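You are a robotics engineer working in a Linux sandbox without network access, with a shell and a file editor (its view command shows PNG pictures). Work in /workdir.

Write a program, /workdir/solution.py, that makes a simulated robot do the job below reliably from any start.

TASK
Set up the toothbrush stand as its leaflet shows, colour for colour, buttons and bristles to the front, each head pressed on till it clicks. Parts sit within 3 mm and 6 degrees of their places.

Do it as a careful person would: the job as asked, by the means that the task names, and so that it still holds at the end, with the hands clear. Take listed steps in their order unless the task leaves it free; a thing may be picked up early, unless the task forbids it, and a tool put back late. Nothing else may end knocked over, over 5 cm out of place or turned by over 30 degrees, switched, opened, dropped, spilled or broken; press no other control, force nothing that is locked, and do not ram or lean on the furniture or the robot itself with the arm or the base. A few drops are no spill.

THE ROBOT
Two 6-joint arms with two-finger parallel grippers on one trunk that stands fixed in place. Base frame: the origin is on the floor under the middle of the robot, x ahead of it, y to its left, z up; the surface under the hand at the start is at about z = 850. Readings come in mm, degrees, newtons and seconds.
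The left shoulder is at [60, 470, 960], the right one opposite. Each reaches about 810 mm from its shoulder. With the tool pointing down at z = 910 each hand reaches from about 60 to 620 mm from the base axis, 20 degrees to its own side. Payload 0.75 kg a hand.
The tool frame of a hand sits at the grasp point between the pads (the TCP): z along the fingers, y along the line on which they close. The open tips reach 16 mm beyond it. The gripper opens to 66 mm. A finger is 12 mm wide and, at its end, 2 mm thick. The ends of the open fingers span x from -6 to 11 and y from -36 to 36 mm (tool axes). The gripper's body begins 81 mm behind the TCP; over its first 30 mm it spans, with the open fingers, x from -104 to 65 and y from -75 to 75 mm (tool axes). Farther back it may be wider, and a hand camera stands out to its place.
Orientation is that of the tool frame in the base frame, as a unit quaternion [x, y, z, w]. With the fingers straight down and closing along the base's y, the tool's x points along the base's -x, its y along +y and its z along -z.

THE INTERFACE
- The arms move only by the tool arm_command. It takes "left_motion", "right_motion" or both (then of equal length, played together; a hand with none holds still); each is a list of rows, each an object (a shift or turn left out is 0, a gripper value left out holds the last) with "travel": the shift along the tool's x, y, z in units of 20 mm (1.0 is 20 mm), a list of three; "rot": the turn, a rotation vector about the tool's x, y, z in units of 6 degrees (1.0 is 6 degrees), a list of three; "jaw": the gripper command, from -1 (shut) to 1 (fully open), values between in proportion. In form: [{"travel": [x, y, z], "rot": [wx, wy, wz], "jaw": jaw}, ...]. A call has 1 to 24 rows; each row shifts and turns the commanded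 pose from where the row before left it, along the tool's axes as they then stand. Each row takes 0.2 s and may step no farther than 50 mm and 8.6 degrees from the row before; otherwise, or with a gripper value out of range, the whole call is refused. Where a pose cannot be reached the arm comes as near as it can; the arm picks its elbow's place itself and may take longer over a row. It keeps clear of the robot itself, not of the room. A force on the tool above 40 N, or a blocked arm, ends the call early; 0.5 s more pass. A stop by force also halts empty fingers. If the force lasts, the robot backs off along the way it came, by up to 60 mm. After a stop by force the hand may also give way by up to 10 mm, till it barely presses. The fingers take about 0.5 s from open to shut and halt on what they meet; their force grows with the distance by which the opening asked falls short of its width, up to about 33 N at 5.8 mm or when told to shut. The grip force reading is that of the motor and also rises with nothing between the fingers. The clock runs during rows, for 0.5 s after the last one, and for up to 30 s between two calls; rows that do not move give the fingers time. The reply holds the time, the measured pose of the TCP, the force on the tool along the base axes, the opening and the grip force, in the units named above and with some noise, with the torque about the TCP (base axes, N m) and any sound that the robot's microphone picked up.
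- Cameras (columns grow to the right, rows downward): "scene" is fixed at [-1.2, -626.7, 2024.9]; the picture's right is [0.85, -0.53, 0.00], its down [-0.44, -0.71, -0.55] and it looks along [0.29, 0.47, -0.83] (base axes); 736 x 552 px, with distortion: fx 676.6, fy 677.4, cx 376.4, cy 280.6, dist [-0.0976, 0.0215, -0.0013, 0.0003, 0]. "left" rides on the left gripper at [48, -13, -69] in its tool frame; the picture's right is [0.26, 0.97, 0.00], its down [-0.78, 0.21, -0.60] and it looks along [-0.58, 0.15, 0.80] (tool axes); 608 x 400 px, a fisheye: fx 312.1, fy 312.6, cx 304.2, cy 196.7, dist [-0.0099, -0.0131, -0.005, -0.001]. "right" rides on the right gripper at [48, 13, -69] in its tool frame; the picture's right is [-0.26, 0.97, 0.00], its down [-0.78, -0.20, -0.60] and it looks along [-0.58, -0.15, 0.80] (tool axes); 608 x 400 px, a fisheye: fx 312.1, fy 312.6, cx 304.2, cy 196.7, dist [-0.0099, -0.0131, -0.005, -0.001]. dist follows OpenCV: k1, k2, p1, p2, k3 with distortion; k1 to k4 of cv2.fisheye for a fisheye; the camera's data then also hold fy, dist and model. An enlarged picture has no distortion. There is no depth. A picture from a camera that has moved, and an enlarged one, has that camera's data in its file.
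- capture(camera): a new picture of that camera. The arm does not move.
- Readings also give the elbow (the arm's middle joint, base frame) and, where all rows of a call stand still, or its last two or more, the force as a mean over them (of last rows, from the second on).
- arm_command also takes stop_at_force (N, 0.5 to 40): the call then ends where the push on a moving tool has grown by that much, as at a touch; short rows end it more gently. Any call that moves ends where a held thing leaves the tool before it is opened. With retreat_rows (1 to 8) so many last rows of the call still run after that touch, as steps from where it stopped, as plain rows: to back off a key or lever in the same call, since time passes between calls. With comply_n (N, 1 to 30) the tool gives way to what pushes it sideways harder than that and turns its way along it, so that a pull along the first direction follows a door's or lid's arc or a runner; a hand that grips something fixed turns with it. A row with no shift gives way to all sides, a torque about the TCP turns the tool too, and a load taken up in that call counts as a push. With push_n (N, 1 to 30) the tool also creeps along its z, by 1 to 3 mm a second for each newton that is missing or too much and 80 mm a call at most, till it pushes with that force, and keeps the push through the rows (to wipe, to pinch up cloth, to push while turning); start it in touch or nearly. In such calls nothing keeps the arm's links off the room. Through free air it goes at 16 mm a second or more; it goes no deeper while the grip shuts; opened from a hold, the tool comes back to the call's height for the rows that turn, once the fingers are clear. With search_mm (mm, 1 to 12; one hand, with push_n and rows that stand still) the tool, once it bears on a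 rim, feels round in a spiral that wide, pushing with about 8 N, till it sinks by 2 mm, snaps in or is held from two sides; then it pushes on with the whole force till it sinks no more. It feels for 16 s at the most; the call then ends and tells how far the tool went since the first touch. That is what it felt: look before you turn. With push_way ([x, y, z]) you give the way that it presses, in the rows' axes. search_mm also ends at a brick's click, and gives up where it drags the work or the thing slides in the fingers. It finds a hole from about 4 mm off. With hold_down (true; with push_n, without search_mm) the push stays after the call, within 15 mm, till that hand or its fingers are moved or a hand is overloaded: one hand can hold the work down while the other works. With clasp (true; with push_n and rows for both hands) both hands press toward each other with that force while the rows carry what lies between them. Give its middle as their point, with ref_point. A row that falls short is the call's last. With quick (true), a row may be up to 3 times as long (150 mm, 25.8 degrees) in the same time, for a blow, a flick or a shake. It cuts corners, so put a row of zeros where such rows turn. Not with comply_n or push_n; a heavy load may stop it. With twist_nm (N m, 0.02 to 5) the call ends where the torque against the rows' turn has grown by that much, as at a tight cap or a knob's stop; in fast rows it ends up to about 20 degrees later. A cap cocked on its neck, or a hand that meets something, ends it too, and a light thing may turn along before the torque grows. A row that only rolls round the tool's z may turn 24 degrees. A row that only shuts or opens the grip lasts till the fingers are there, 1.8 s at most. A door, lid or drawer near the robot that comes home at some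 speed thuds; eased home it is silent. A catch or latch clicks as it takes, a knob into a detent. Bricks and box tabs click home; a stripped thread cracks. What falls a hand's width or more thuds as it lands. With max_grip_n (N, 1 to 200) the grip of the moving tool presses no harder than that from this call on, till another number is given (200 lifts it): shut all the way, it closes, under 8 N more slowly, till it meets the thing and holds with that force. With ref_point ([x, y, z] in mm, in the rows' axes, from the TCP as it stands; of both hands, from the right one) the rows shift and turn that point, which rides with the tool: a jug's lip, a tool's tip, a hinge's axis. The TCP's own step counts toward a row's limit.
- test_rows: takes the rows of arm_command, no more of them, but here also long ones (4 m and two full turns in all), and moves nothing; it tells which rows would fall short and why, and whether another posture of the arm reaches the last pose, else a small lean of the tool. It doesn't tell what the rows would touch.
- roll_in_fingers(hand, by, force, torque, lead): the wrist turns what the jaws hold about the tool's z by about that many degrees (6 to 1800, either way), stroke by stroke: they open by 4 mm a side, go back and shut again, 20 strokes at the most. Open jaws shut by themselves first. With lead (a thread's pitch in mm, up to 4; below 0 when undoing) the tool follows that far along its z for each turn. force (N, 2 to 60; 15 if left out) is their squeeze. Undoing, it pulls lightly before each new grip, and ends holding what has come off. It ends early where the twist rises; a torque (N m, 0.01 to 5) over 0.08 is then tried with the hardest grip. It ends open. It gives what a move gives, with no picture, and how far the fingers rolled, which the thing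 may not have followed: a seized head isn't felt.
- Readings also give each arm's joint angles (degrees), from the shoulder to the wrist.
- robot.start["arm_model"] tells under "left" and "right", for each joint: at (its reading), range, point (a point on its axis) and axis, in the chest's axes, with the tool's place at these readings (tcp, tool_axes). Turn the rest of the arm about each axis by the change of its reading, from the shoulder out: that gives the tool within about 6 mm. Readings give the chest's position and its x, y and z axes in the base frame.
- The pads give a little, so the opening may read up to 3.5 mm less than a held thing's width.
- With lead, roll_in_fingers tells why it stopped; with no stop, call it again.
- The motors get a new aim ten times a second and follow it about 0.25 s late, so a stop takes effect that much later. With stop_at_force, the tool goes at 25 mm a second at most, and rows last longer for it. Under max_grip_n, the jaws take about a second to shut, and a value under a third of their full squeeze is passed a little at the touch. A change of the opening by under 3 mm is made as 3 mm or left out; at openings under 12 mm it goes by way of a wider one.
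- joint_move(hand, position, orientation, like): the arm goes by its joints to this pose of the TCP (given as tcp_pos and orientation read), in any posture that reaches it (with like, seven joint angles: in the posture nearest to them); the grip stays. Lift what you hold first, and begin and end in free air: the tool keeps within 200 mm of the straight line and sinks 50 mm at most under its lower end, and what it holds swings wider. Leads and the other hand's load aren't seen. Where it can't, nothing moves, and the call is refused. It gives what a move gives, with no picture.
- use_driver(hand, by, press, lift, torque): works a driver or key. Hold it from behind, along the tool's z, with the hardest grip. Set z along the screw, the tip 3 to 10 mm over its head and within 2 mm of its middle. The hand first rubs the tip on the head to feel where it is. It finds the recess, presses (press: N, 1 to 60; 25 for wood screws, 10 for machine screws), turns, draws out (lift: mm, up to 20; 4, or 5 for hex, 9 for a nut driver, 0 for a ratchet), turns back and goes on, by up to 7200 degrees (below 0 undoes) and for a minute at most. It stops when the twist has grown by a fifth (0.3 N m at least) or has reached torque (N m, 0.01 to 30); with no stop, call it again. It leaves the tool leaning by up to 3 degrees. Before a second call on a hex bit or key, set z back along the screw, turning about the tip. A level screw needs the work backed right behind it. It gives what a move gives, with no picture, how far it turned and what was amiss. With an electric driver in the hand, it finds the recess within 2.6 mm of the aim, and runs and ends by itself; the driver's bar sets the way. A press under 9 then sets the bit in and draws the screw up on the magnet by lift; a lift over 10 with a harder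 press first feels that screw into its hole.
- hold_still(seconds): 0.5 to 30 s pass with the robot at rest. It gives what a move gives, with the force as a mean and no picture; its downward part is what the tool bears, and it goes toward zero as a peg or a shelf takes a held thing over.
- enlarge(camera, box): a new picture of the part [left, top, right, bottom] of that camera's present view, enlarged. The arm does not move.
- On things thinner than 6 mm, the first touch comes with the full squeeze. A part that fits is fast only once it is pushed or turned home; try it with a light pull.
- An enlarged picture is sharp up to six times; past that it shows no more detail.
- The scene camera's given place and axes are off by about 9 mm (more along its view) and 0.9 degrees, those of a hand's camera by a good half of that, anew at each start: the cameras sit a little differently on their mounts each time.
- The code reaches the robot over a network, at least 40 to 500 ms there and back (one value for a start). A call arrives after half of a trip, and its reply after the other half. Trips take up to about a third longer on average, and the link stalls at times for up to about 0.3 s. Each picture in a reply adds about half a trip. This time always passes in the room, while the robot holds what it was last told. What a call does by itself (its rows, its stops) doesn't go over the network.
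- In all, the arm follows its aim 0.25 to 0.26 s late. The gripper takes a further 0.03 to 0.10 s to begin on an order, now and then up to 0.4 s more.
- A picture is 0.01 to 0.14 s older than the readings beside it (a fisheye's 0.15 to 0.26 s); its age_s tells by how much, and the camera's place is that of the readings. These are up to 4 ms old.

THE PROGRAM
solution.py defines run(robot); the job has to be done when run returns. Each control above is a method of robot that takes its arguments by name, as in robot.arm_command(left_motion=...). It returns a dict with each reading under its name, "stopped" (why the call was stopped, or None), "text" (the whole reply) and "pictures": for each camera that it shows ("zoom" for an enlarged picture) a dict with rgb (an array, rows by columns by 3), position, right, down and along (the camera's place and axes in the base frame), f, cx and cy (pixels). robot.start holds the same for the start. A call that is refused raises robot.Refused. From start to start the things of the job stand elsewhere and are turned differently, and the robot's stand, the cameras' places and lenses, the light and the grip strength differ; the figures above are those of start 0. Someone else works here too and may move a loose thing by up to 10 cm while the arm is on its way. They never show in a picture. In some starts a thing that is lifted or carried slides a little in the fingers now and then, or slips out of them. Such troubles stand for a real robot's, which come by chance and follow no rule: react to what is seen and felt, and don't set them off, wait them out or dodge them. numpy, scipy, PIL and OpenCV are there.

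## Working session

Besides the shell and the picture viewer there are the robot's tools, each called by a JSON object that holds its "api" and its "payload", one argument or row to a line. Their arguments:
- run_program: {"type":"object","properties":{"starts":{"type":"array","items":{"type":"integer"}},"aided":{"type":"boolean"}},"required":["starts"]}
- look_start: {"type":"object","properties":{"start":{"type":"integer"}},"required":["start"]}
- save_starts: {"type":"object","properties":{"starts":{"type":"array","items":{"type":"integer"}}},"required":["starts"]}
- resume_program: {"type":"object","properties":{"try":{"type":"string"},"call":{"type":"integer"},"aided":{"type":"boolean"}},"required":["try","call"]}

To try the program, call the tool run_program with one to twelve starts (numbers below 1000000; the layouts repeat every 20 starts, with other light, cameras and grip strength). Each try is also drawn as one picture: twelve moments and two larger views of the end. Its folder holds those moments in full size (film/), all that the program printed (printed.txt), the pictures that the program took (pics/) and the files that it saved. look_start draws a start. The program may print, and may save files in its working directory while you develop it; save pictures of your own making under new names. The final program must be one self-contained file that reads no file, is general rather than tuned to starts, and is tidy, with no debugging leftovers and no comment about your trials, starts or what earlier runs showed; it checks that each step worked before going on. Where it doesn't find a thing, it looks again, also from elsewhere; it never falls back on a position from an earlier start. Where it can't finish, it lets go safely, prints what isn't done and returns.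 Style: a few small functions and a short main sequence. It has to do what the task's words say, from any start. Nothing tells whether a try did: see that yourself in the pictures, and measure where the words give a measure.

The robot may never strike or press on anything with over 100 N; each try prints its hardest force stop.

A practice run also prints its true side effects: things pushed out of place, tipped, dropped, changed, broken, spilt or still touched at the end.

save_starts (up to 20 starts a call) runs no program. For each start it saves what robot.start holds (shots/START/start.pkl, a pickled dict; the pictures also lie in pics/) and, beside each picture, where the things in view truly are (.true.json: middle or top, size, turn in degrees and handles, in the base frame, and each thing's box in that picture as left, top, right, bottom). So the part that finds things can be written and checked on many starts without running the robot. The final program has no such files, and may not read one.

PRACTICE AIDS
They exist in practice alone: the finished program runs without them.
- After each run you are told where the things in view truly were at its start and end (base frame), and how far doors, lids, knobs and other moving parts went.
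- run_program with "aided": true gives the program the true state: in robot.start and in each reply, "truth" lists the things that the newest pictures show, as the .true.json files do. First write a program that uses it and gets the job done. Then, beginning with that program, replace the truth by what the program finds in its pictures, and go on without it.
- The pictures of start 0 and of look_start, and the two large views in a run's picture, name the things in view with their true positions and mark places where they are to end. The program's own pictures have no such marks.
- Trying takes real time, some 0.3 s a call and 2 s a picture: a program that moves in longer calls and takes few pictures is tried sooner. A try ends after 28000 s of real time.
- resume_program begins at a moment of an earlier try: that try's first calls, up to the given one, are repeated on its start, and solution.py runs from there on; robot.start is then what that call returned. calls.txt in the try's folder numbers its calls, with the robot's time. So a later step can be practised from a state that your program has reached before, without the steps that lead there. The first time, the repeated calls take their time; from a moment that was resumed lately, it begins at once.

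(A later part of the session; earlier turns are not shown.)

{"api": "run_program", "payload": {
  "starts": [302,304,305,307,309,311,316,318,313,315,300,310]
}}

```text
start 302: the program ran to its end; ended at 2209 s after 1653 calls; force stops 0; side effects: none; picture: runs/061_start302/film.png
truly, at the start (base frame, mm): toothbrush stand base middle [453.0, 39.0, 869.0], turned -6.0 degrees; brush holder bar middle [410.0, 382.0, 864.0], turned -85.0 degrees; white toothbrush handle middle [485.0, 378.0, 937.0], turned -60.0 degrees; blue ring middle [566.0, 316.0, 865.0], turned -85.0 degrees; bristle cover middle [580.0, -297.0, 867.0], turned 93.0 degrees; black toothbrush handle middle [490.0, 310.0, 937.0], turned -115.0 degrees; bristle cover middle [464.0, -151.0, 867.0], turned 105.0 degrees; pink toothbrush handle middle [479.0, 446.0, 937.0], turned -75.0 degrees; green ring middle [561.0, 384.0, 865.0], turned -85.0 degrees; bristle cover middle [451.0, -313.0, 867.0], turned -64.0 degrees; rinse cup middle [532.0, -103.0, 895.0], turned -30.0 degrees; mint toothpaste tube middle [506.0, -204.0, 917.0], turned -158.0 degrees; purple floss box middle [520.0, -262.0, 879.0], turned -102.0 degrees; sonic brush head middle [414.0, -118.0, 893.0], turned -104.0 degrees; sonic brush head middle [420.0, -178.0, 893.0], turned -69.0 degrees; sonic brush head middle [426.0, -239.0, 893.0], turned -44.0 degrees
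truly, at the end (base frame, mm): toothbrush stand base middle [412.0, 79.0, 869.0], turned -83.0 degrees; brush holder bar middle [440.0, 83.0, 881.0], turned -83.0 degrees; white toothbrush handle middle [432.0, 147.0, 954.0], turned -80.0 degrees; blue ring middle [432.0, 147.0, 1012.0], turned 163.0 degrees; bristle cover middle [429.0, 147.0, 1083.0], turned 98.0 degrees; black toothbrush handle middle [440.0, 83.0, 954.0], turned -83.0 degrees; yellow ring middle [440.0, 83.0, 1012.0], turned -179.0 degrees; bristle cover middle [445.0, 19.0, 1083.0], turned 7.0 degrees; pink toothbrush handle middle [448.0, 18.0, 954.0], turned -84.0 degrees; green ring middle [448.0, 18.0, 1012.0], turned -71.0 degrees; bristle cover middle [437.0, 82.0, 1083.0], turned 96.0 degrees; rinse cup middle [374.0, 154.0, 912.0], turned 6.0 degrees; mint toothpaste tube middle [383.0, 75.0, 934.0], turned -82.0 degrees; purple floss box middle [391.0, 0.0, 896.0], turned -83.0 degrees; sonic brush head middle [431.0, 147.0, 1055.0], turned -82.0 degrees; sonic brush head middle [447.0, 18.0, 1055.0], turned -84.0 degrees
The stand is set up.

start 304: the program ran to its end; ended at 2315 s after 1793 calls; force stops 0; side effects: none; picture: runs/061_start304/film.png
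truly, at the start (base frame, mm): toothbrush stand base middle [444.0, -2.0, 869.0], turned 111.0 degrees; brush holder bar middle [360.0, 281.0, 864.0], turned -89.0 degrees; white toothbrush handle middle [434.0, 272.0, 937.0], turned -64.0 degrees; blue ring middle [512.0, 206.0, 865.0], turned -89.0 degrees; bristle cover middle [397.0, -410.0, 867.0], turned -27.0 degrees; black toothbrush handle middle [436.0, 204.0, 937.0], turned -119.0 degrees; yellow ring middle [509.0, 342.0, 865.0], turned -89.0 degrees; bristle cover middle [545.0, -213.0, 867.0], turned -149.0 degrees; pink toothbrush handle middle [433.0, 340.0, 937.0], turned -79.0 degrees; green ring middle [510.0, 274.0, 865.0], turned -89.0 degrees; bristle cover middle [457.0, -405.0, 867.0], turned -172.0 degrees; rinse cup middle [453.0, -223.0, 895.0], turned -54.0 degrees; mint toothpaste tube middle [568.0, -333.0, 917.0], turned -144.0 degrees; purple floss box middle [496.0, -361.0, 879.0], turned 26.0 degrees; sonic brush head middle [373.0, -231.0, 893.0], turned -107.0 degrees; sonic brush head middle [376.0, -292.0, 893.0], turned -72.0 degrees
truly, at the end (base frame, mm): toothbrush stand base middle [359.0, -20.0, 869.0], turned -93.0 degrees; brush holder bar middle [387.0, -22.0, 881.0], turned -93.0 degrees; white toothbrush handle middle [391.0, 43.0, 954.0], turned -95.0 degrees; blue ring middle [390.0, 43.0, 1012.0], turned -145.0 degrees; bristle cover middle [388.0, 44.0, 1083.0], turned 89.0 degrees; black toothbrush handle middle [387.0, -23.0, 954.0], turned -94.0 degrees; yellow ring middle [387.0, -23.0, 1012.0], turned 12.0 degrees; bristle cover middle [381.0, -87.0, 1083.0], turned -92.0 degrees; pink toothbrush handle middle [384.0, -87.0, 954.0], turned -91.0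 degrees; green ring middle [384.0, -87.0, 1012.0], turned -12.0 degrees; bristle cover middle [384.0, -23.0, 1083.0], turned 178.0 degrees; rinse cup middle [335.0, 59.0, 912.0], turned 100.0 degrees; mint toothpaste tube middle [330.0, -19.0, 934.0], turned -92.0 degrees; purple floss box middle [325.0, -94.0, 896.0], turned 88.0 degrees; sonic brush head middle [389.0, 43.0, 1055.0], turned -92.0 degrees; sonic brush head middle [382.0, -87.0, 1055.0], turned -92.0 degrees
The stand is set up.

start 305: the program ran to its end; ended at 1959 s after 1484 calls; force stops 0; side effects: none; picture: runs/061_start305/film.png
truly, at the start (base frame, mm): toothbrush stand base middle [387.0, 44.0, 869.0], turned 59.0 degrees; brush holder bar middle [317.0, 349.0, 864.0], turned -96.0 degrees; white toothbrush handle middle [389.0, 331.0, 937.0], turned -71.0 degrees; blue ring middle [457.0, 255.0, 865.0], turned -96.0 degrees; bristle cover middle [405.0, -183.0, 867.0], turned -100.0 degrees; black toothbrush handle middle [382.0, 263.0, 937.0], turned -126.0 degrees; yellow ring middle [472.0, 390.0, 865.0], turned -96.0 degrees; pink toothbrush handle middle [397.0, 398.0, 937.0], turned -86.0 degrees; green ring middle [465.0, 323.0, 865.0], turned -96.0 degrees; bristle cover middle [361.0, -355.0, 867.0], turned -59.0 degrees; rinse cup middle [507.0, -186.0, 895.0], turned 79.0 degrees; mint toothpaste tube middle [473.0, -289.0, 917.0], turned -100.0 degrees; sonic brush head middle [335.0, -171.0, 893.0], turned -120.0 degrees; sonic brush head middle [325.0, -231.0, 893.0], turned -85.0 degrees; sonic brush head middle [315.0, -291.0, 893.0], turned -59.0 degrees; brush handle tray middle [399.0, 350.0, 860.0], turned -96.0 degrees
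truly, at the end (base frame, mm): toothbrush stand base middle [299.0, 27.0, 869.0], turned -86.0 degrees; brush holder bar middle [327.0, 28.0, 881.0], turned -86.0 degrees; white toothbrush handle middle [323.0, 93.0, 954.0], turned -86.0 degrees; blue ring middle [323.0, 94.0, 1012.0], turned 167.0 degrees; bristle cover middle [321.0, 93.0, 1083.0], turned 5.0 degrees; black toothbrush handle middle [327.0, 28.0, 954.0], turned -87.0 degrees; yellow ring middle [327.0, 28.0, 1012.0], turned -21.0 degrees; bristle cover middle [328.0, -37.0, 1083.0], turned 96.0 degrees; pink toothbrush handle middle [331.0, -36.0, 954.0], turned -84.0 degrees; green ring middle [332.0, -36.0, 1012.0], turned -74.0 degrees; bristle cover middle [324.0, 29.0, 1083.0], turned 94.0 degrees; rinse cup middle [265.0, 104.0, 912.0], turned 91.0 degrees; mint toothpaste tube middle [270.0, 25.0, 934.0], turned -87.0 degrees; purple floss box middle [275.0, -50.0, 896.0], turned -87.0 degrees; sonic brush head middle [322.0, 93.0, 1055.0], turned -86.0 degrees; sonic brush head middle [330.0, -36.0, 1055.0], turned -86.0 degrees
The stand is set up.

start 307: the program ran to its end; ended at 1838 s after 1299 calls; force stops 0; side effects: none; picture: runs/061_start307/film.png
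truly, at the start (base frame, mm): toothbrush stand base middle [496.0, -10.0, 869.0], turned -143.0 degrees; brush holder bar middle [416.0, 268.0, 864.0], turned -94.0 degrees; white toothbrush handle middle [489.0, 253.0, 937.0], turned -69.0 degrees; blue ring middle [560.0, 181.0, 865.0], turned -94.0 degrees; bristle cover middle [471.0, -374.0, 867.0], turned -75.0 degrees; black toothbrush handle middle [484.0, 185.0, 937.0], turned -124.0 degrees; yellow ring middle [569.0, 316.0, 865.0], turned -94.0 degrees; bristle cover middle [408.0, -376.0, 867.0], turned 51.0 degrees; pink toothbrush handle middle [493.0, 321.0, 937.0], turned -84.0 degrees; green ring middle [565.0, 248.0, 865.0], turned -94.0 degrees; bristle cover middle [498.0, -281.0, 867.0], turned -41.0 degrees; rinse cup middle [584.0, -221.0, 895.0], turned -137.0 degrees; mint toothpaste tube middle [566.0, -314.0, 917.0], turned -95.0 degrees; purple floss box middle [472.0, -197.0, 879.0], turned -164.0 degrees; sonic brush head middle [420.0, -207.0, 893.0], turned -115.0 degrees; sonic brush head middle [414.0, -268.0, 893.0], turned -80.0 degrees
truly, at the end (base frame, mm): toothbrush stand base middle [414.0, -7.0, 869.0], turned -94.0 degrees; brush holder bar middle [442.0, -8.0, 881.0], turned -94.0 degrees; white toothbrush handle middle [446.0, 56.0, 954.0], turned -93.0 degrees; blue ring middle [447.0, 56.0, 1012.0], turned 169.0 degrees; bristle cover middle [435.0, -71.0, 1083.0], turned -94.0 degrees; black toothbrush handle middle [442.0, -8.0, 954.0], turned -93.0 degrees; yellow ring middle [442.0, -9.0, 1012.0], turned -1.0 degrees; bristle cover middle [439.0, -7.0, 1083.0], turned 87.0 degrees; pink toothbrush handle middle [438.0, -73.0, 954.0], turned -93.0 degrees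; green ring middle [437.0, -73.0, 1012.0], turned -12.0 degrees; bristle cover middle [443.0, 56.0, 1083.0], turned -3.0 degrees; rinse cup middle [390.0, 73.0, 912.0], turned -99.0 degrees; mint toothpaste tube middle [384.0, -4.0, 934.0], turned -94.0 degrees; purple floss box middle [379.0, -79.0, 896.0], turned 86.0 degrees; sonic brush head middle [440.0, -8.0, 1055.0], turned -93.0 degrees; sonic brush head middle [436.0, -73.0, 1055.0], turned -94.0 degrees
The stand is set up.

start 309: the program ran to its end; ended at 2197 s after 1424 calls; force stops 0; side effects: none; picture: runs/061_start309/film.png
truly, at the start (base frame, mm): toothbrush stand base middle [451.0, 48.0, 869.0], turned 171.0 degrees; brush holder bar middle [356.0, 309.0, 864.0], turned -88.0 degrees; white toothbrush handle middle [431.0, 302.0, 937.0], turned -63.0 degrees; blue ring middle [510.0, 237.0, 865.0], turned -88.0 degrees; bristle cover middle [538.0, -353.0, 867.0], turned -95.0 degrees; black toothbrush handle middle [434.0, 234.0, 937.0], turned -118.0 degrees; yellow ring middle [504.0, 373.0, 865.0], turned -88.0 degrees; bristle cover middle [425.0, -368.0, 867.0], turned -154.0 degrees; pink toothbrush handle middle [428.0, 370.0, 937.0], turned -78.0 degrees; green ring middle [507.0, 305.0, 865.0], turned -88.0 degrees; bristle cover middle [482.0, -284.0, 867.0], turned 2.0 degrees; rinse cup middle [522.0, -180.0, 895.0], turned -90.0 degrees; mint toothpaste tube middle [522.0, -265.0, 917.0], turned -90.0 degrees; purple floss box middle [376.0, -359.0, 879.0], turned 172.0 degrees; sonic brush head middle [366.0, -171.0, 893.0], turned -110.0 degrees; sonic brush head middle [366.0, -232.0, 893.0], turned -75.0 degrees
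truly, at the end (base frame, mm): toothbrush stand base middle [349.0, 24.0, 869.0], turned -89.0 degrees; brush holder bar middle [376.0, 25.0, 881.0], turned -89.0 degrees; white toothbrush handle middle [376.0, 90.0, 954.0], turned -88.0 degrees; blue ring middle [375.0, 90.0, 1012.0], turned -124.0 degrees; bristle cover middle [372.0, 91.0, 1083.0], turned -87.0 degrees; black toothbrush handle middle [377.0, 25.0, 954.0], turned -89.0 degrees; yellow ring middle [376.0, 25.0, 1012.0], turned -37.0 degrees; bristle cover middle [374.0, 26.0, 1083.0], turned -179.0 degrees; pink toothbrush handle middle [378.0, -40.0, 954.0], turned -90.0 degrees; green ring middle [378.0, -40.0, 1012.0], turned -76.0 degrees; bristle cover middle [376.0, -41.0, 1083.0], turned 91.0 degrees; rinse cup middle [317.0, 101.0, 912.0], turned -67.0 degrees; mint toothpaste tube middle [319.0, 22.0, 934.0], turned -88.0 degrees; purple floss box middle [320.0, -51.0, 896.0], turned -89.0 degrees; sonic brush head middle [374.0, 90.0, 1055.0], turned -87.0 degrees; sonic brush head middle [377.0, -40.0, 1055.0], turned -90.0 degrees
The stand is set up.

start 311: the program ran to its end; ended at 1213 s after 798 calls; force stops 0; side effects: teeth handle black is still touched; teeth ring yellow is still touched; picture: runs/061_start311/film.png
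truly, at the start (base frame, mm): toothbrush stand base middle [466.0, 63.0, 869.0], turned -93.0 degrees; brush holder bar middle [320.0, 119.0, 859.0], turned 101.0 degrees; white toothbrush handle middle [394.0, 376.0, 937.0], turned -65.0 degrees; blue ring middle [470.0, 308.0, 865.0], turned -90.0 degrees; bristle cover middle [405.0, -301.0, 867.0], turned 135.0 degrees; black toothbrush handle middle [394.0, 308.0, 937.0], turned -120.0 degrees; yellow ring middle [470.0, 444.0, 865.0], turned -90.0 degrees; bristle cover middle [522.0, -308.0, 867.0], turned 139.0 degrees; pink toothbrush handle middle [394.0, 444.0, 937.0], turned -80.0 degrees; green ring middle [470.0, 376.0, 865.0], turned -90.0 degrees; bristle cover middle [501.0, -190.0, 867.0], turned -116.0 degrees; rinse cup middle [432.0, -128.0, 895.0], turned -19.0 degrees; mint toothpaste tube middle [332.0, -331.0, 917.0], turned -174.0 degrees; purple floss box middle [454.0, -219.0, 879.0], turned 75.0 degrees; sonic brush head middle [323.0, -137.0, 893.0], turned -106.0 degrees; sonic brush head middle [327.0, -198.0, 893.0], turned -71.0 degrees
truly, at the end (base frame, mm): toothbrush stand base middle [279.0, 18.0, 869.0], turned -93.0 degrees; brush holder bar middle [307.0, 17.0, 881.0], turned -93.0 degrees; white toothbrush handle middle [310.0, 81.0, 954.0], turned -81.0 degrees; blue ring middle [309.0, 82.0, 1012.0], turned -130.0 degrees; bristle cover middle [409.0, -309.0, 867.0], turned 136.0 degrees; black toothbrush handle middle [166.0, -14.0, 866.0], turned -154.0 degrees; yellow ring middle [-124.0, -197.0, 843.0], turned 22.0 degrees; bristle cover middle [526.0, -315.0, 867.0], turned 140.0 degrees; pink toothbrush handle middle [303.0, -48.0, 954.0], turned -77.0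 degrees; green ring middle [303.0, -48.0, 1012.0], turned 10.0 degrees; bristle cover middle [503.0, -197.0, 867.0], turned -116.0 degrees; rinse cup middle [433.0, -137.0, 895.0], turned -18.0 degrees; mint toothpaste tube middle [336.0, -340.0, 917.0], turned -174.0 degrees; purple floss box middle [457.0, -227.0, 879.0], turned 75.0 degrees; sonic brush head middle [324.0, -147.0, 893.0], turned -105.0 degrees; sonic brush head middle [329.0, -208.0, 893.0], turned -70.0 degrees
Once more: the bar has slipped out.
Held up: the left arm has no clear way.
Held up: the pink handle has left its place.
Held up: the pink handle isn't clearly to be seen.
Not in place: cup, tube, floss, pink handle, head, cover, head, cover, head, cover

start 316: the program ran to its end; ended at 2418 s after 1816 calls; force stops 0; side effects: none; picture: runs/061_start316/film.png
truly, at the start (base frame, mm): toothbrush stand base middle [384.0, -4.0, 869.0], turned 16.0 degrees; brush holder bar middle [318.0, 328.0, 864.0], turned -82.0 degrees; white toothbrush handle middle [393.0, 302.0, 937.0], turned -61.0 degrees; blue ring middle [473.0, 240.0, 865.0], turned -86.0 degrees; bristle cover middle [404.0, -204.0, 867.0], turned -131.0 degrees; black toothbrush handle middle [397.0, 234.0, 937.0], turned -116.0 degrees; yellow ring middle [464.0, 375.0, 865.0], turned -86.0 degrees; bristle cover middle [310.0, -359.0, 867.0], turned 61.0 degrees; pink toothbrush handle middle [388.0, 370.0, 937.0], turned -76.0 degrees; green ring middle [468.0, 307.0, 865.0], turned -86.0 degrees; bristle cover middle [472.0, -156.0, 867.0], turned -153.0 degrees; rinse cup middle [402.0, -148.0, 895.0], turned 80.0 degrees; mint toothpaste tube middle [495.0, -229.0, 917.0], turned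 -104.0 degrees; purple floss box middle [408.0, -339.0, 879.0], turned 91.0 degrees; sonic brush head middle [315.0, -158.0, 893.0], turned -113.0 degrees; sonic brush head middle [312.0, -219.0, 893.0], turned -78.0 degrees
truly, at the end (base frame, mm): toothbrush stand base middle [312.0, 37.0, 869.0], turned -86.0 degrees; brush holder bar middle [341.0, 39.0, 881.0], turned -86.0 degrees; white toothbrush handle middle [336.0, 103.0, 954.0], turned -86.0 degrees; blue ring middle [336.0, 103.0, 1012.0], turned -150.0 degrees; bristle cover middle [337.0, 38.0, 1083.0], turned -86.0 degrees; black toothbrush handle middle [340.0, 39.0, 954.0], turned -88.0 degrees; yellow ring middle [340.0, 39.0, 1012.0], turned -16.0 degrees; bristle cover middle [333.0, 101.0, 1083.0], turned 94.0 degrees; pink toothbrush handle middle [344.0, -26.0, 954.0], turned -85.0 degrees; green ring middle [344.0, -25.0, 1012.0], turned -79.0 degrees; bristle cover middle [341.0, -28.0, 1083.0], turned 4.0 degrees; rinse cup middle [277.0, 112.0, 912.0], turned 122.0 degrees; mint toothpaste tube middle [282.0, 36.0, 934.0], turned -87.0 degrees; purple floss box middle [287.0, -40.0, 896.0], turned 95.0 degrees; sonic brush head middle [334.0, 103.0, 1055.0], turned -86.0 degrees; sonic brush head middle [343.0, -26.0, 1055.0], turned -87.0 degrees
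The stand is set up.

start 318: the program ran to its end; ended at 2152 s after 1486 calls; force stops 0; side effects: none; picture: runs/061_start318/film.png
truly, at the start (base frame, mm): toothbrush stand base middle [377.0, 19.0, 869.0], turned 162.0 degrees; brush holder bar middle [321.0, 285.0, 864.0], turned -89.0 degrees; white toothbrush handle middle [396.0, 276.0, 937.0], turned -64.0 degrees; blue ring middle [473.0, 210.0, 865.0], turned -89.0 degrees; bristle cover middle [361.0, -237.0, 867.0], turned -82.0 degrees; black toothbrush handle middle [397.0, 208.0, 937.0], turned -119.0 degrees; yellow ring middle [470.0, 346.0, 865.0], turned -89.0 degrees; bristle cover middle [287.0, -421.0, 867.0], turned 98.0 degrees; pink toothbrush handle middle [394.0, 344.0, 937.0], turned -79.0 degrees; green ring middle [472.0, 278.0, 865.0], turned -89.0 degrees; bristle cover middle [370.0, -384.0, 867.0], turned -48.0 degrees; rinse cup middle [445.0, -233.0, 895.0], turned -82.0 degrees; mint toothpaste tube middle [457.0, -317.0, 917.0], turned -82.0 degrees; purple floss box middle [384.0, -318.0, 879.0], turned -146.0 degrees; sonic brush head middle [290.0, -246.0, 893.0], turned -102.0 degrees; sonic brush head middle [298.0, -307.0, 893.0], turned -67.0 degrees
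truly, at the end (base frame, mm): toothbrush stand base middle [317.0, -20.0, 869.0], turned -88.0 degrees; brush holder bar middle [345.0, -19.0, 881.0], turned -88.0 degrees; white toothbrush handle middle [343.0, 46.0, 954.0], turned -87.0 degrees; blue ring middle [343.0, 46.0, 1012.0], turned 157.0 degrees; bristle cover middle [345.0, -84.0, 1083.0], turned 2.0 degrees; black toothbrush handle middle [346.0, -19.0, 954.0], turned -87.0 degrees; yellow ring middle [346.0, -19.0, 1012.0], turned 75.0 degrees; bristle cover middle [342.0, -17.0, 1083.0], turned 93.0 degrees; pink toothbrush handle middle [348.0, -83.0, 954.0], turned -89.0 degrees; green ring middle [348.0, -83.0, 1012.0], turned 111.0 degrees; bristle cover middle [339.0, 46.0, 1083.0], turned -88.0 degrees; rinse cup middle [284.0, 57.0, 912.0], turned -60.0 degrees; mint toothpaste tube middle [288.0, -22.0, 934.0], turned 92.0 degrees; purple floss box middle [291.0, -97.0, 896.0], turned 93.0 degrees; sonic brush head middle [341.0, 46.0, 1055.0], turned -88.0 degrees; sonic brush head middle [346.0, -83.0, 1055.0], turned -89.0 degrees
The stand is set up.

start 313: the program ran to its end; ended at 1978 s after 1378 calls; force stops 0; side effects: none; picture: runs/061_start313/film.png
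truly, at the start (base frame, mm): toothbrush stand base middle [429.0, -38.0, 869.0], turned -27.0 degrees; brush holder bar middle [364.0, 283.0, 864.0], turned -92.0 degrees; white toothbrush handle middle [437.0, 270.0, 937.0], turned -67.0 degrees; blue ring middle [510.0, 199.0, 865.0], turned -92.0 degrees; bristle cover middle [477.0, -228.0, 867.0], turned -97.0 degrees; black toothbrush handle middle [434.0, 202.0, 937.0], turned -122.0 degrees; yellow ring middle [516.0, 335.0, 865.0], turned -92.0 degrees; bristle cover middle [476.0, -291.0, 867.0], turned 134.0 degrees; pink toothbrush handle middle [440.0, 338.0, 937.0], turned -82.0 degrees; green ring middle [513.0, 267.0, 865.0], turned -92.0 degrees; bristle cover middle [458.0, -395.0, 867.0], turned -98.0 degrees; rinse cup middle [550.0, -250.0, 895.0], turned 174.0 degrees; mint toothpaste tube middle [527.0, -388.0, 917.0], turned -38.0 degrees; purple floss box middle [422.0, -340.0, 879.0], turned -21.0 degrees; sonic brush head middle [373.0, -222.0, 893.0], turned -113.0 degrees; sonic brush head middle [370.0, -283.0, 893.0], turned -78.0 degrees
truly, at the end (base frame, mm): toothbrush stand base middle [364.0, -17.0, 869.0], turned -89.0 degrees; brush holder bar middle [392.0, -17.0, 881.0], turned -90.0 degrees; white toothbrush handle middle [392.0, 49.0, 954.0], turned -90.0 degrees; blue ring middle [391.0, 48.0, 1012.0], turned -133.0 degrees; bristle cover middle [389.0, -17.0, 1083.0], turned 2.0 degrees; black toothbrush handle middle [393.0, -16.0, 954.0], turned -90.0 degrees; yellow ring middle [392.0, -16.0, 1012.0], turned -2.0 degrees; bristle cover middle [389.0, -81.0, 1083.0], turned -91.0 degrees; pink toothbrush handle middle [392.0, -81.0, 954.0], turned -88.0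 degrees; green ring middle [392.0, -81.0, 1012.0], turned -65.0 degrees; bristle cover middle [389.0, 48.0, 1083.0], turned -89.0 degrees; rinse cup middle [335.0, 61.0, 912.0], turned -175.0 degrees; mint toothpaste tube middle [334.0, -16.0, 934.0], turned -88.0 degrees; purple floss box middle [335.0, -92.0, 896.0], turned 90.0 degrees; sonic brush head middle [390.0, 49.0, 1055.0], turned -89.0 degrees; sonic brush head middle [391.0, -81.0, 1055.0], turned -91.0 degrees
The stand is set up.

start 315: the program ran to its end; ended at 703 s after 451 calls; force stops 0; side effects: none; picture: runs/061_start315/film.png
truly, at the start (base frame, mm): toothbrush stand base middle [422.0, -93.0, 869.0], turned -59.0 degrees; brush holder bar middle [316.0, 196.0, 864.0], turned -93.0 degrees; white toothbrush handle middle [389.0, 183.0, 937.0], turned -68.0 degrees; blue ring middle [462.0, 111.0, 865.0], turned -93.0 degrees; bristle cover middle [403.0, -308.0, 867.0], turned 41.0 degrees; black toothbrush handle middle [386.0, 115.0, 937.0], turned -123.0 degrees; yellow ring middle [469.0, 247.0, 865.0], turned -93.0 degrees; bristle cover middle [357.0, -341.0, 867.0], turned 150.0 degrees; pink toothbrush handle middle [393.0, 251.0, 937.0], turned -83.0 degrees; green ring middle [465.0, 179.0, 865.0], turned -93.0 degrees; bristle cover middle [407.0, -376.0, 867.0], turned 85.0 degrees; rinse cup middle [472.0, -330.0, 895.0], turned -90.0 degrees; mint toothpaste tube middle [397.0, -510.0, 917.0], turned 140.0 degrees; purple floss box middle [488.0, -515.0, 879.0], turned 87.0 degrees; sonic brush head middle [316.0, -321.0, 893.0], turned -110.0 degrees; sonic brush head middle [316.0, -382.0, 893.0], turned -75.0 degrees
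truly, at the end (base frame, mm): toothbrush stand base middle [314.0, -82.0, 869.0], turned -90.0 degrees; brush holder bar middle [341.0, -81.0, 881.0], turned -90.0 degrees; white toothbrush handle middle [389.0, 183.0, 937.0], turned -68.0 degrees; blue ring middle [462.0, 111.0, 865.0], turned -93.0 degrees; bristle cover middle [403.0, -308.0, 867.0], turned 41.0 degrees; black toothbrush handle middle [386.0, 115.0, 937.0], turned -123.0 degrees; yellow ring middle [469.0, 247.0, 865.0], turned -93.0 degrees; bristle cover middle [357.0, -341.0, 867.0], turned 150.0 degrees; pink toothbrush handle middle [393.0, 251.0, 937.0], turned -83.0 degrees; green ring middle [465.0, 179.0, 865.0], turned -93.0 degrees; bristle cover middle [407.0, -376.0, 867.0], turned 85.0 degrees; rinse cup middle [472.0, -330.0, 895.0], turned -90.0 degrees; mint toothpaste tube middle [397.0, -510.0, 917.0], turned 140.0 degrees; purple floss box middle [488.0, -515.0, 879.0], turned 87.0 degrees; sonic brush head middle [316.0, -321.0, 893.0], turned -110.0 degrees; sonic brush head middle [316.0, -382.0, 893.0], turned -75.0 degrees
Held up: not all parts are to be seen.
Once more: the bar has slipped out.
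Held up: the pink handle isn't clearly to be seen.
Held up: the pink handle isn't clearly to be seen.
Not in place: cup, tube, floss, white handle, black handle, pink handle, blue ring, yellow ring, green ring, head, cover, head, cover, head, cover

start 300: the program ran to its end; ended at 2236 s after 1638 calls; force stops 0; side effects: none; picture: runs/061_start300/film.png
truly, at the start (base frame, mm): toothbrush stand base middle [383.0, 60.0, 869.0], turned 175.0 degrees; brush holder bar middle [320.0, 288.0, 864.0], turned -94.0 degrees; white toothbrush handle middle [393.0, 273.0, 937.0], turned -69.0 degrees; blue ring middle [464.0, 200.0, 865.0], turned -94.0 degrees; bristle cover middle [368.0, -314.0, 867.0], turned 140.0 degrees; black toothbrush handle middle [388.0, 205.0, 937.0], turned -124.0 degrees; yellow ring middle [474.0, 335.0, 865.0], turned -94.0 degrees; bristle cover middle [307.0, -368.0, 867.0], turned 18.0 degrees; pink toothbrush handle middle [398.0, 341.0, 937.0], turned -84.0 degrees; green ring middle [469.0, 268.0, 865.0], turned -94.0 degrees; bristle cover middle [359.0, -383.0, 867.0], turned 116.0 degrees; rinse cup middle [387.0, -232.0, 895.0], turned 12.0 degrees; mint toothpaste tube middle [460.0, -281.0, 917.0], turned -84.0 degrees; purple floss box middle [493.0, -336.0, 879.0], turned 89.0 degrees; sonic brush head middle [296.0, -203.0, 893.0], turned -104.0 degrees; sonic brush head middle [302.0, -264.0, 893.0], turned -69.0 degrees
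truly, at the end (base frame, mm): toothbrush stand base middle [316.0, -6.0, 869.0], turned -88.0 degrees; brush holder bar middle [345.0, -5.0, 881.0], turned -88.0 degrees; white toothbrush handle middle [342.0, 60.0, 954.0], turned -88.0 degrees; blue ring middle [342.0, 60.0, 1012.0], turned -116.0 degrees; bristle cover middle [345.0, -70.0, 1083.0], turned -177.0 degrees; black toothbrush handle middle [345.0, -4.0, 954.0], turned -85.0 degrees; yellow ring middle [345.0, -4.0, 1012.0], turned 30.0 degrees; bristle cover middle [342.0, -4.0, 1083.0], turned 3.0 degrees; pink toothbrush handle middle [348.0, -69.0, 954.0], turned -89.0 degrees; green ring middle [348.0, -69.0, 1012.0], turned -71.0 degrees; bristle cover middle [339.0, 61.0, 1083.0], turned 93.0 degrees; rinse cup middle [284.0, 70.0, 912.0], turned 46.0 degrees; mint toothpaste tube middle [287.0, -8.0, 934.0], turned -88.0 degrees; purple floss box middle [289.0, -82.0, 896.0], turned 92.0 degrees; sonic brush head middle [341.0, 60.0, 1055.0], turned -87.0 degrees; sonic brush head middle [346.0, -70.0, 1055.0], turned -88.0 degrees
The stand is set up.

start 310: the program crashed; ended at 1112 s after 745 calls; force stops 0; side effects: none; picture: runs/061_start310/film.png
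truly, at the start (base frame, mm): toothbrush stand base middle [523.0, 18.0, 869.0], turned 92.0 degrees; brush holder bar middle [381.0, 32.0, 859.0], turned 72.0 degrees; white toothbrush handle middle [442.0, 270.0, 937.0], turned -65.0 degrees; blue ring middle [518.0, 202.0, 865.0], turned -90.0 degrees; bristle cover middle [462.0, -247.0, 867.0], turned 179.0 degrees; black toothbrush handle middle [442.0, 202.0, 937.0], turned -120.0 degrees; yellow ring middle [518.0, 338.0, 865.0], turned -90.0 degrees; bristle cover middle [408.0, -292.0, 867.0], turned 164.0 degrees; pink toothbrush handle middle [442.0, 338.0, 937.0], turned -80.0 degrees; green ring middle [518.0, 270.0, 865.0], turned -90.0 degrees; bristle cover middle [354.0, -413.0, 867.0], turned 71.0 degrees; rinse cup middle [523.0, -244.0, 895.0], turned -99.0 degrees; mint toothpaste tube middle [472.0, -332.0, 917.0], turned -14.0 degrees; purple floss box middle [417.0, -331.0, 879.0], turned 167.0 degrees; sonic brush head middle [371.0, -210.0, 893.0], turned -119.0 degrees; sonic brush head middle [361.0, -271.0, 893.0], turned -84.0 degrees
truly, at the end (base frame, mm): toothbrush stand base middle [352.0, 20.0, 869.0], turned -91.0 degrees; brush holder bar middle [379.0, 21.0, 881.0], turned 89.0 degrees; white toothbrush handle middle [442.0, 270.0, 937.0], turned -65.0 degrees; blue ring middle [518.0, 202.0, 865.0], turned -90.0 degrees; bristle cover middle [462.0, -247.0, 867.0], turned 179.0 degrees; black toothbrush handle middle [442.0, 202.0, 937.0], turned -120.0 degrees; yellow ring middle [518.0, 338.0, 865.0], turned -90.0 degrees; bristle cover middle [408.0, -292.0, 867.0], turned 164.0 degrees; pink toothbrush handle middle [378.0, -45.0, 954.0], turned -78.0 degrees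; green ring middle [518.0, 270.0, 865.0], turned -90.0 degrees; bristle cover middle [354.0, -413.0, 867.0], turned 71.0 degrees; rinse cup middle [523.0, -244.0, 895.0], turned -99.0 degrees; mint toothpaste tube middle [472.0, -332.0, 917.0], turned -14.0 degrees; purple floss box middle [417.0, -331.0, 879.0], turned 167.0 degrees; sonic brush head middle [371.0, -210.0, 893.0], turned -119.0 degrees; sonic brush head middle [361.0, -271.0, 893.0], turned -84.0 degrees
Once more: the pink handle isn't in its place.
Held up: the pink handle isn't clearly to be seen.
Traceback (most recent call last):
  File "solution.py", line 2071, in run
    finished = try_job(world)
  File "solution.py", line 2060, in try_job
    set_up(world)
    ~~~~~~^^^^^^^
  File "solution.py", line 2020, in set_up
    handles = [put(world, f"{colour} handle", bar, shift(x)) for colour, _, x in BRUSHES]
               ~~~^^^^^^^^^^^^^^^^^^^^^^^^^^^^^^^^^^^^^^^^^^
  File "solution.py", line 1936, in put
    locate(world, thing)
    ~~~~~~^^^^^^^^^^^^^^
  File "solution.py", line 1323, in locate
    if view.seen[thing]:
       ~~~~~~~~~^^^^^^^
KeyError: <<run_path>.Thing object at 0x7ff5a7b8f460>
```

```bash
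cd /workdir && ls runs/061_start310 runs/061_start310/pics | head -30; ls runs/061_start310/pics | wc -l; ls runs/061_start315/pics | wc -l; ls runs/061_start311/pics | wc -l
```

```text
runs/061_start310:
calls.txt
film
film.png
pics
printed.txt
solution.py

runs/061_start310/pics:
000_left.json
000_left.png
000_right.json
000_right.png
000_scene.json
000_scene.png
006_right.json
006_right.png
010_right.json
010_right.png
013_right.json
013_right.png
017_right.json
017_right.png
021_right.json
021_right.png
028_left.json
028_left.png
031_left.json
031_left.png
035_left.json
284
242
396
```

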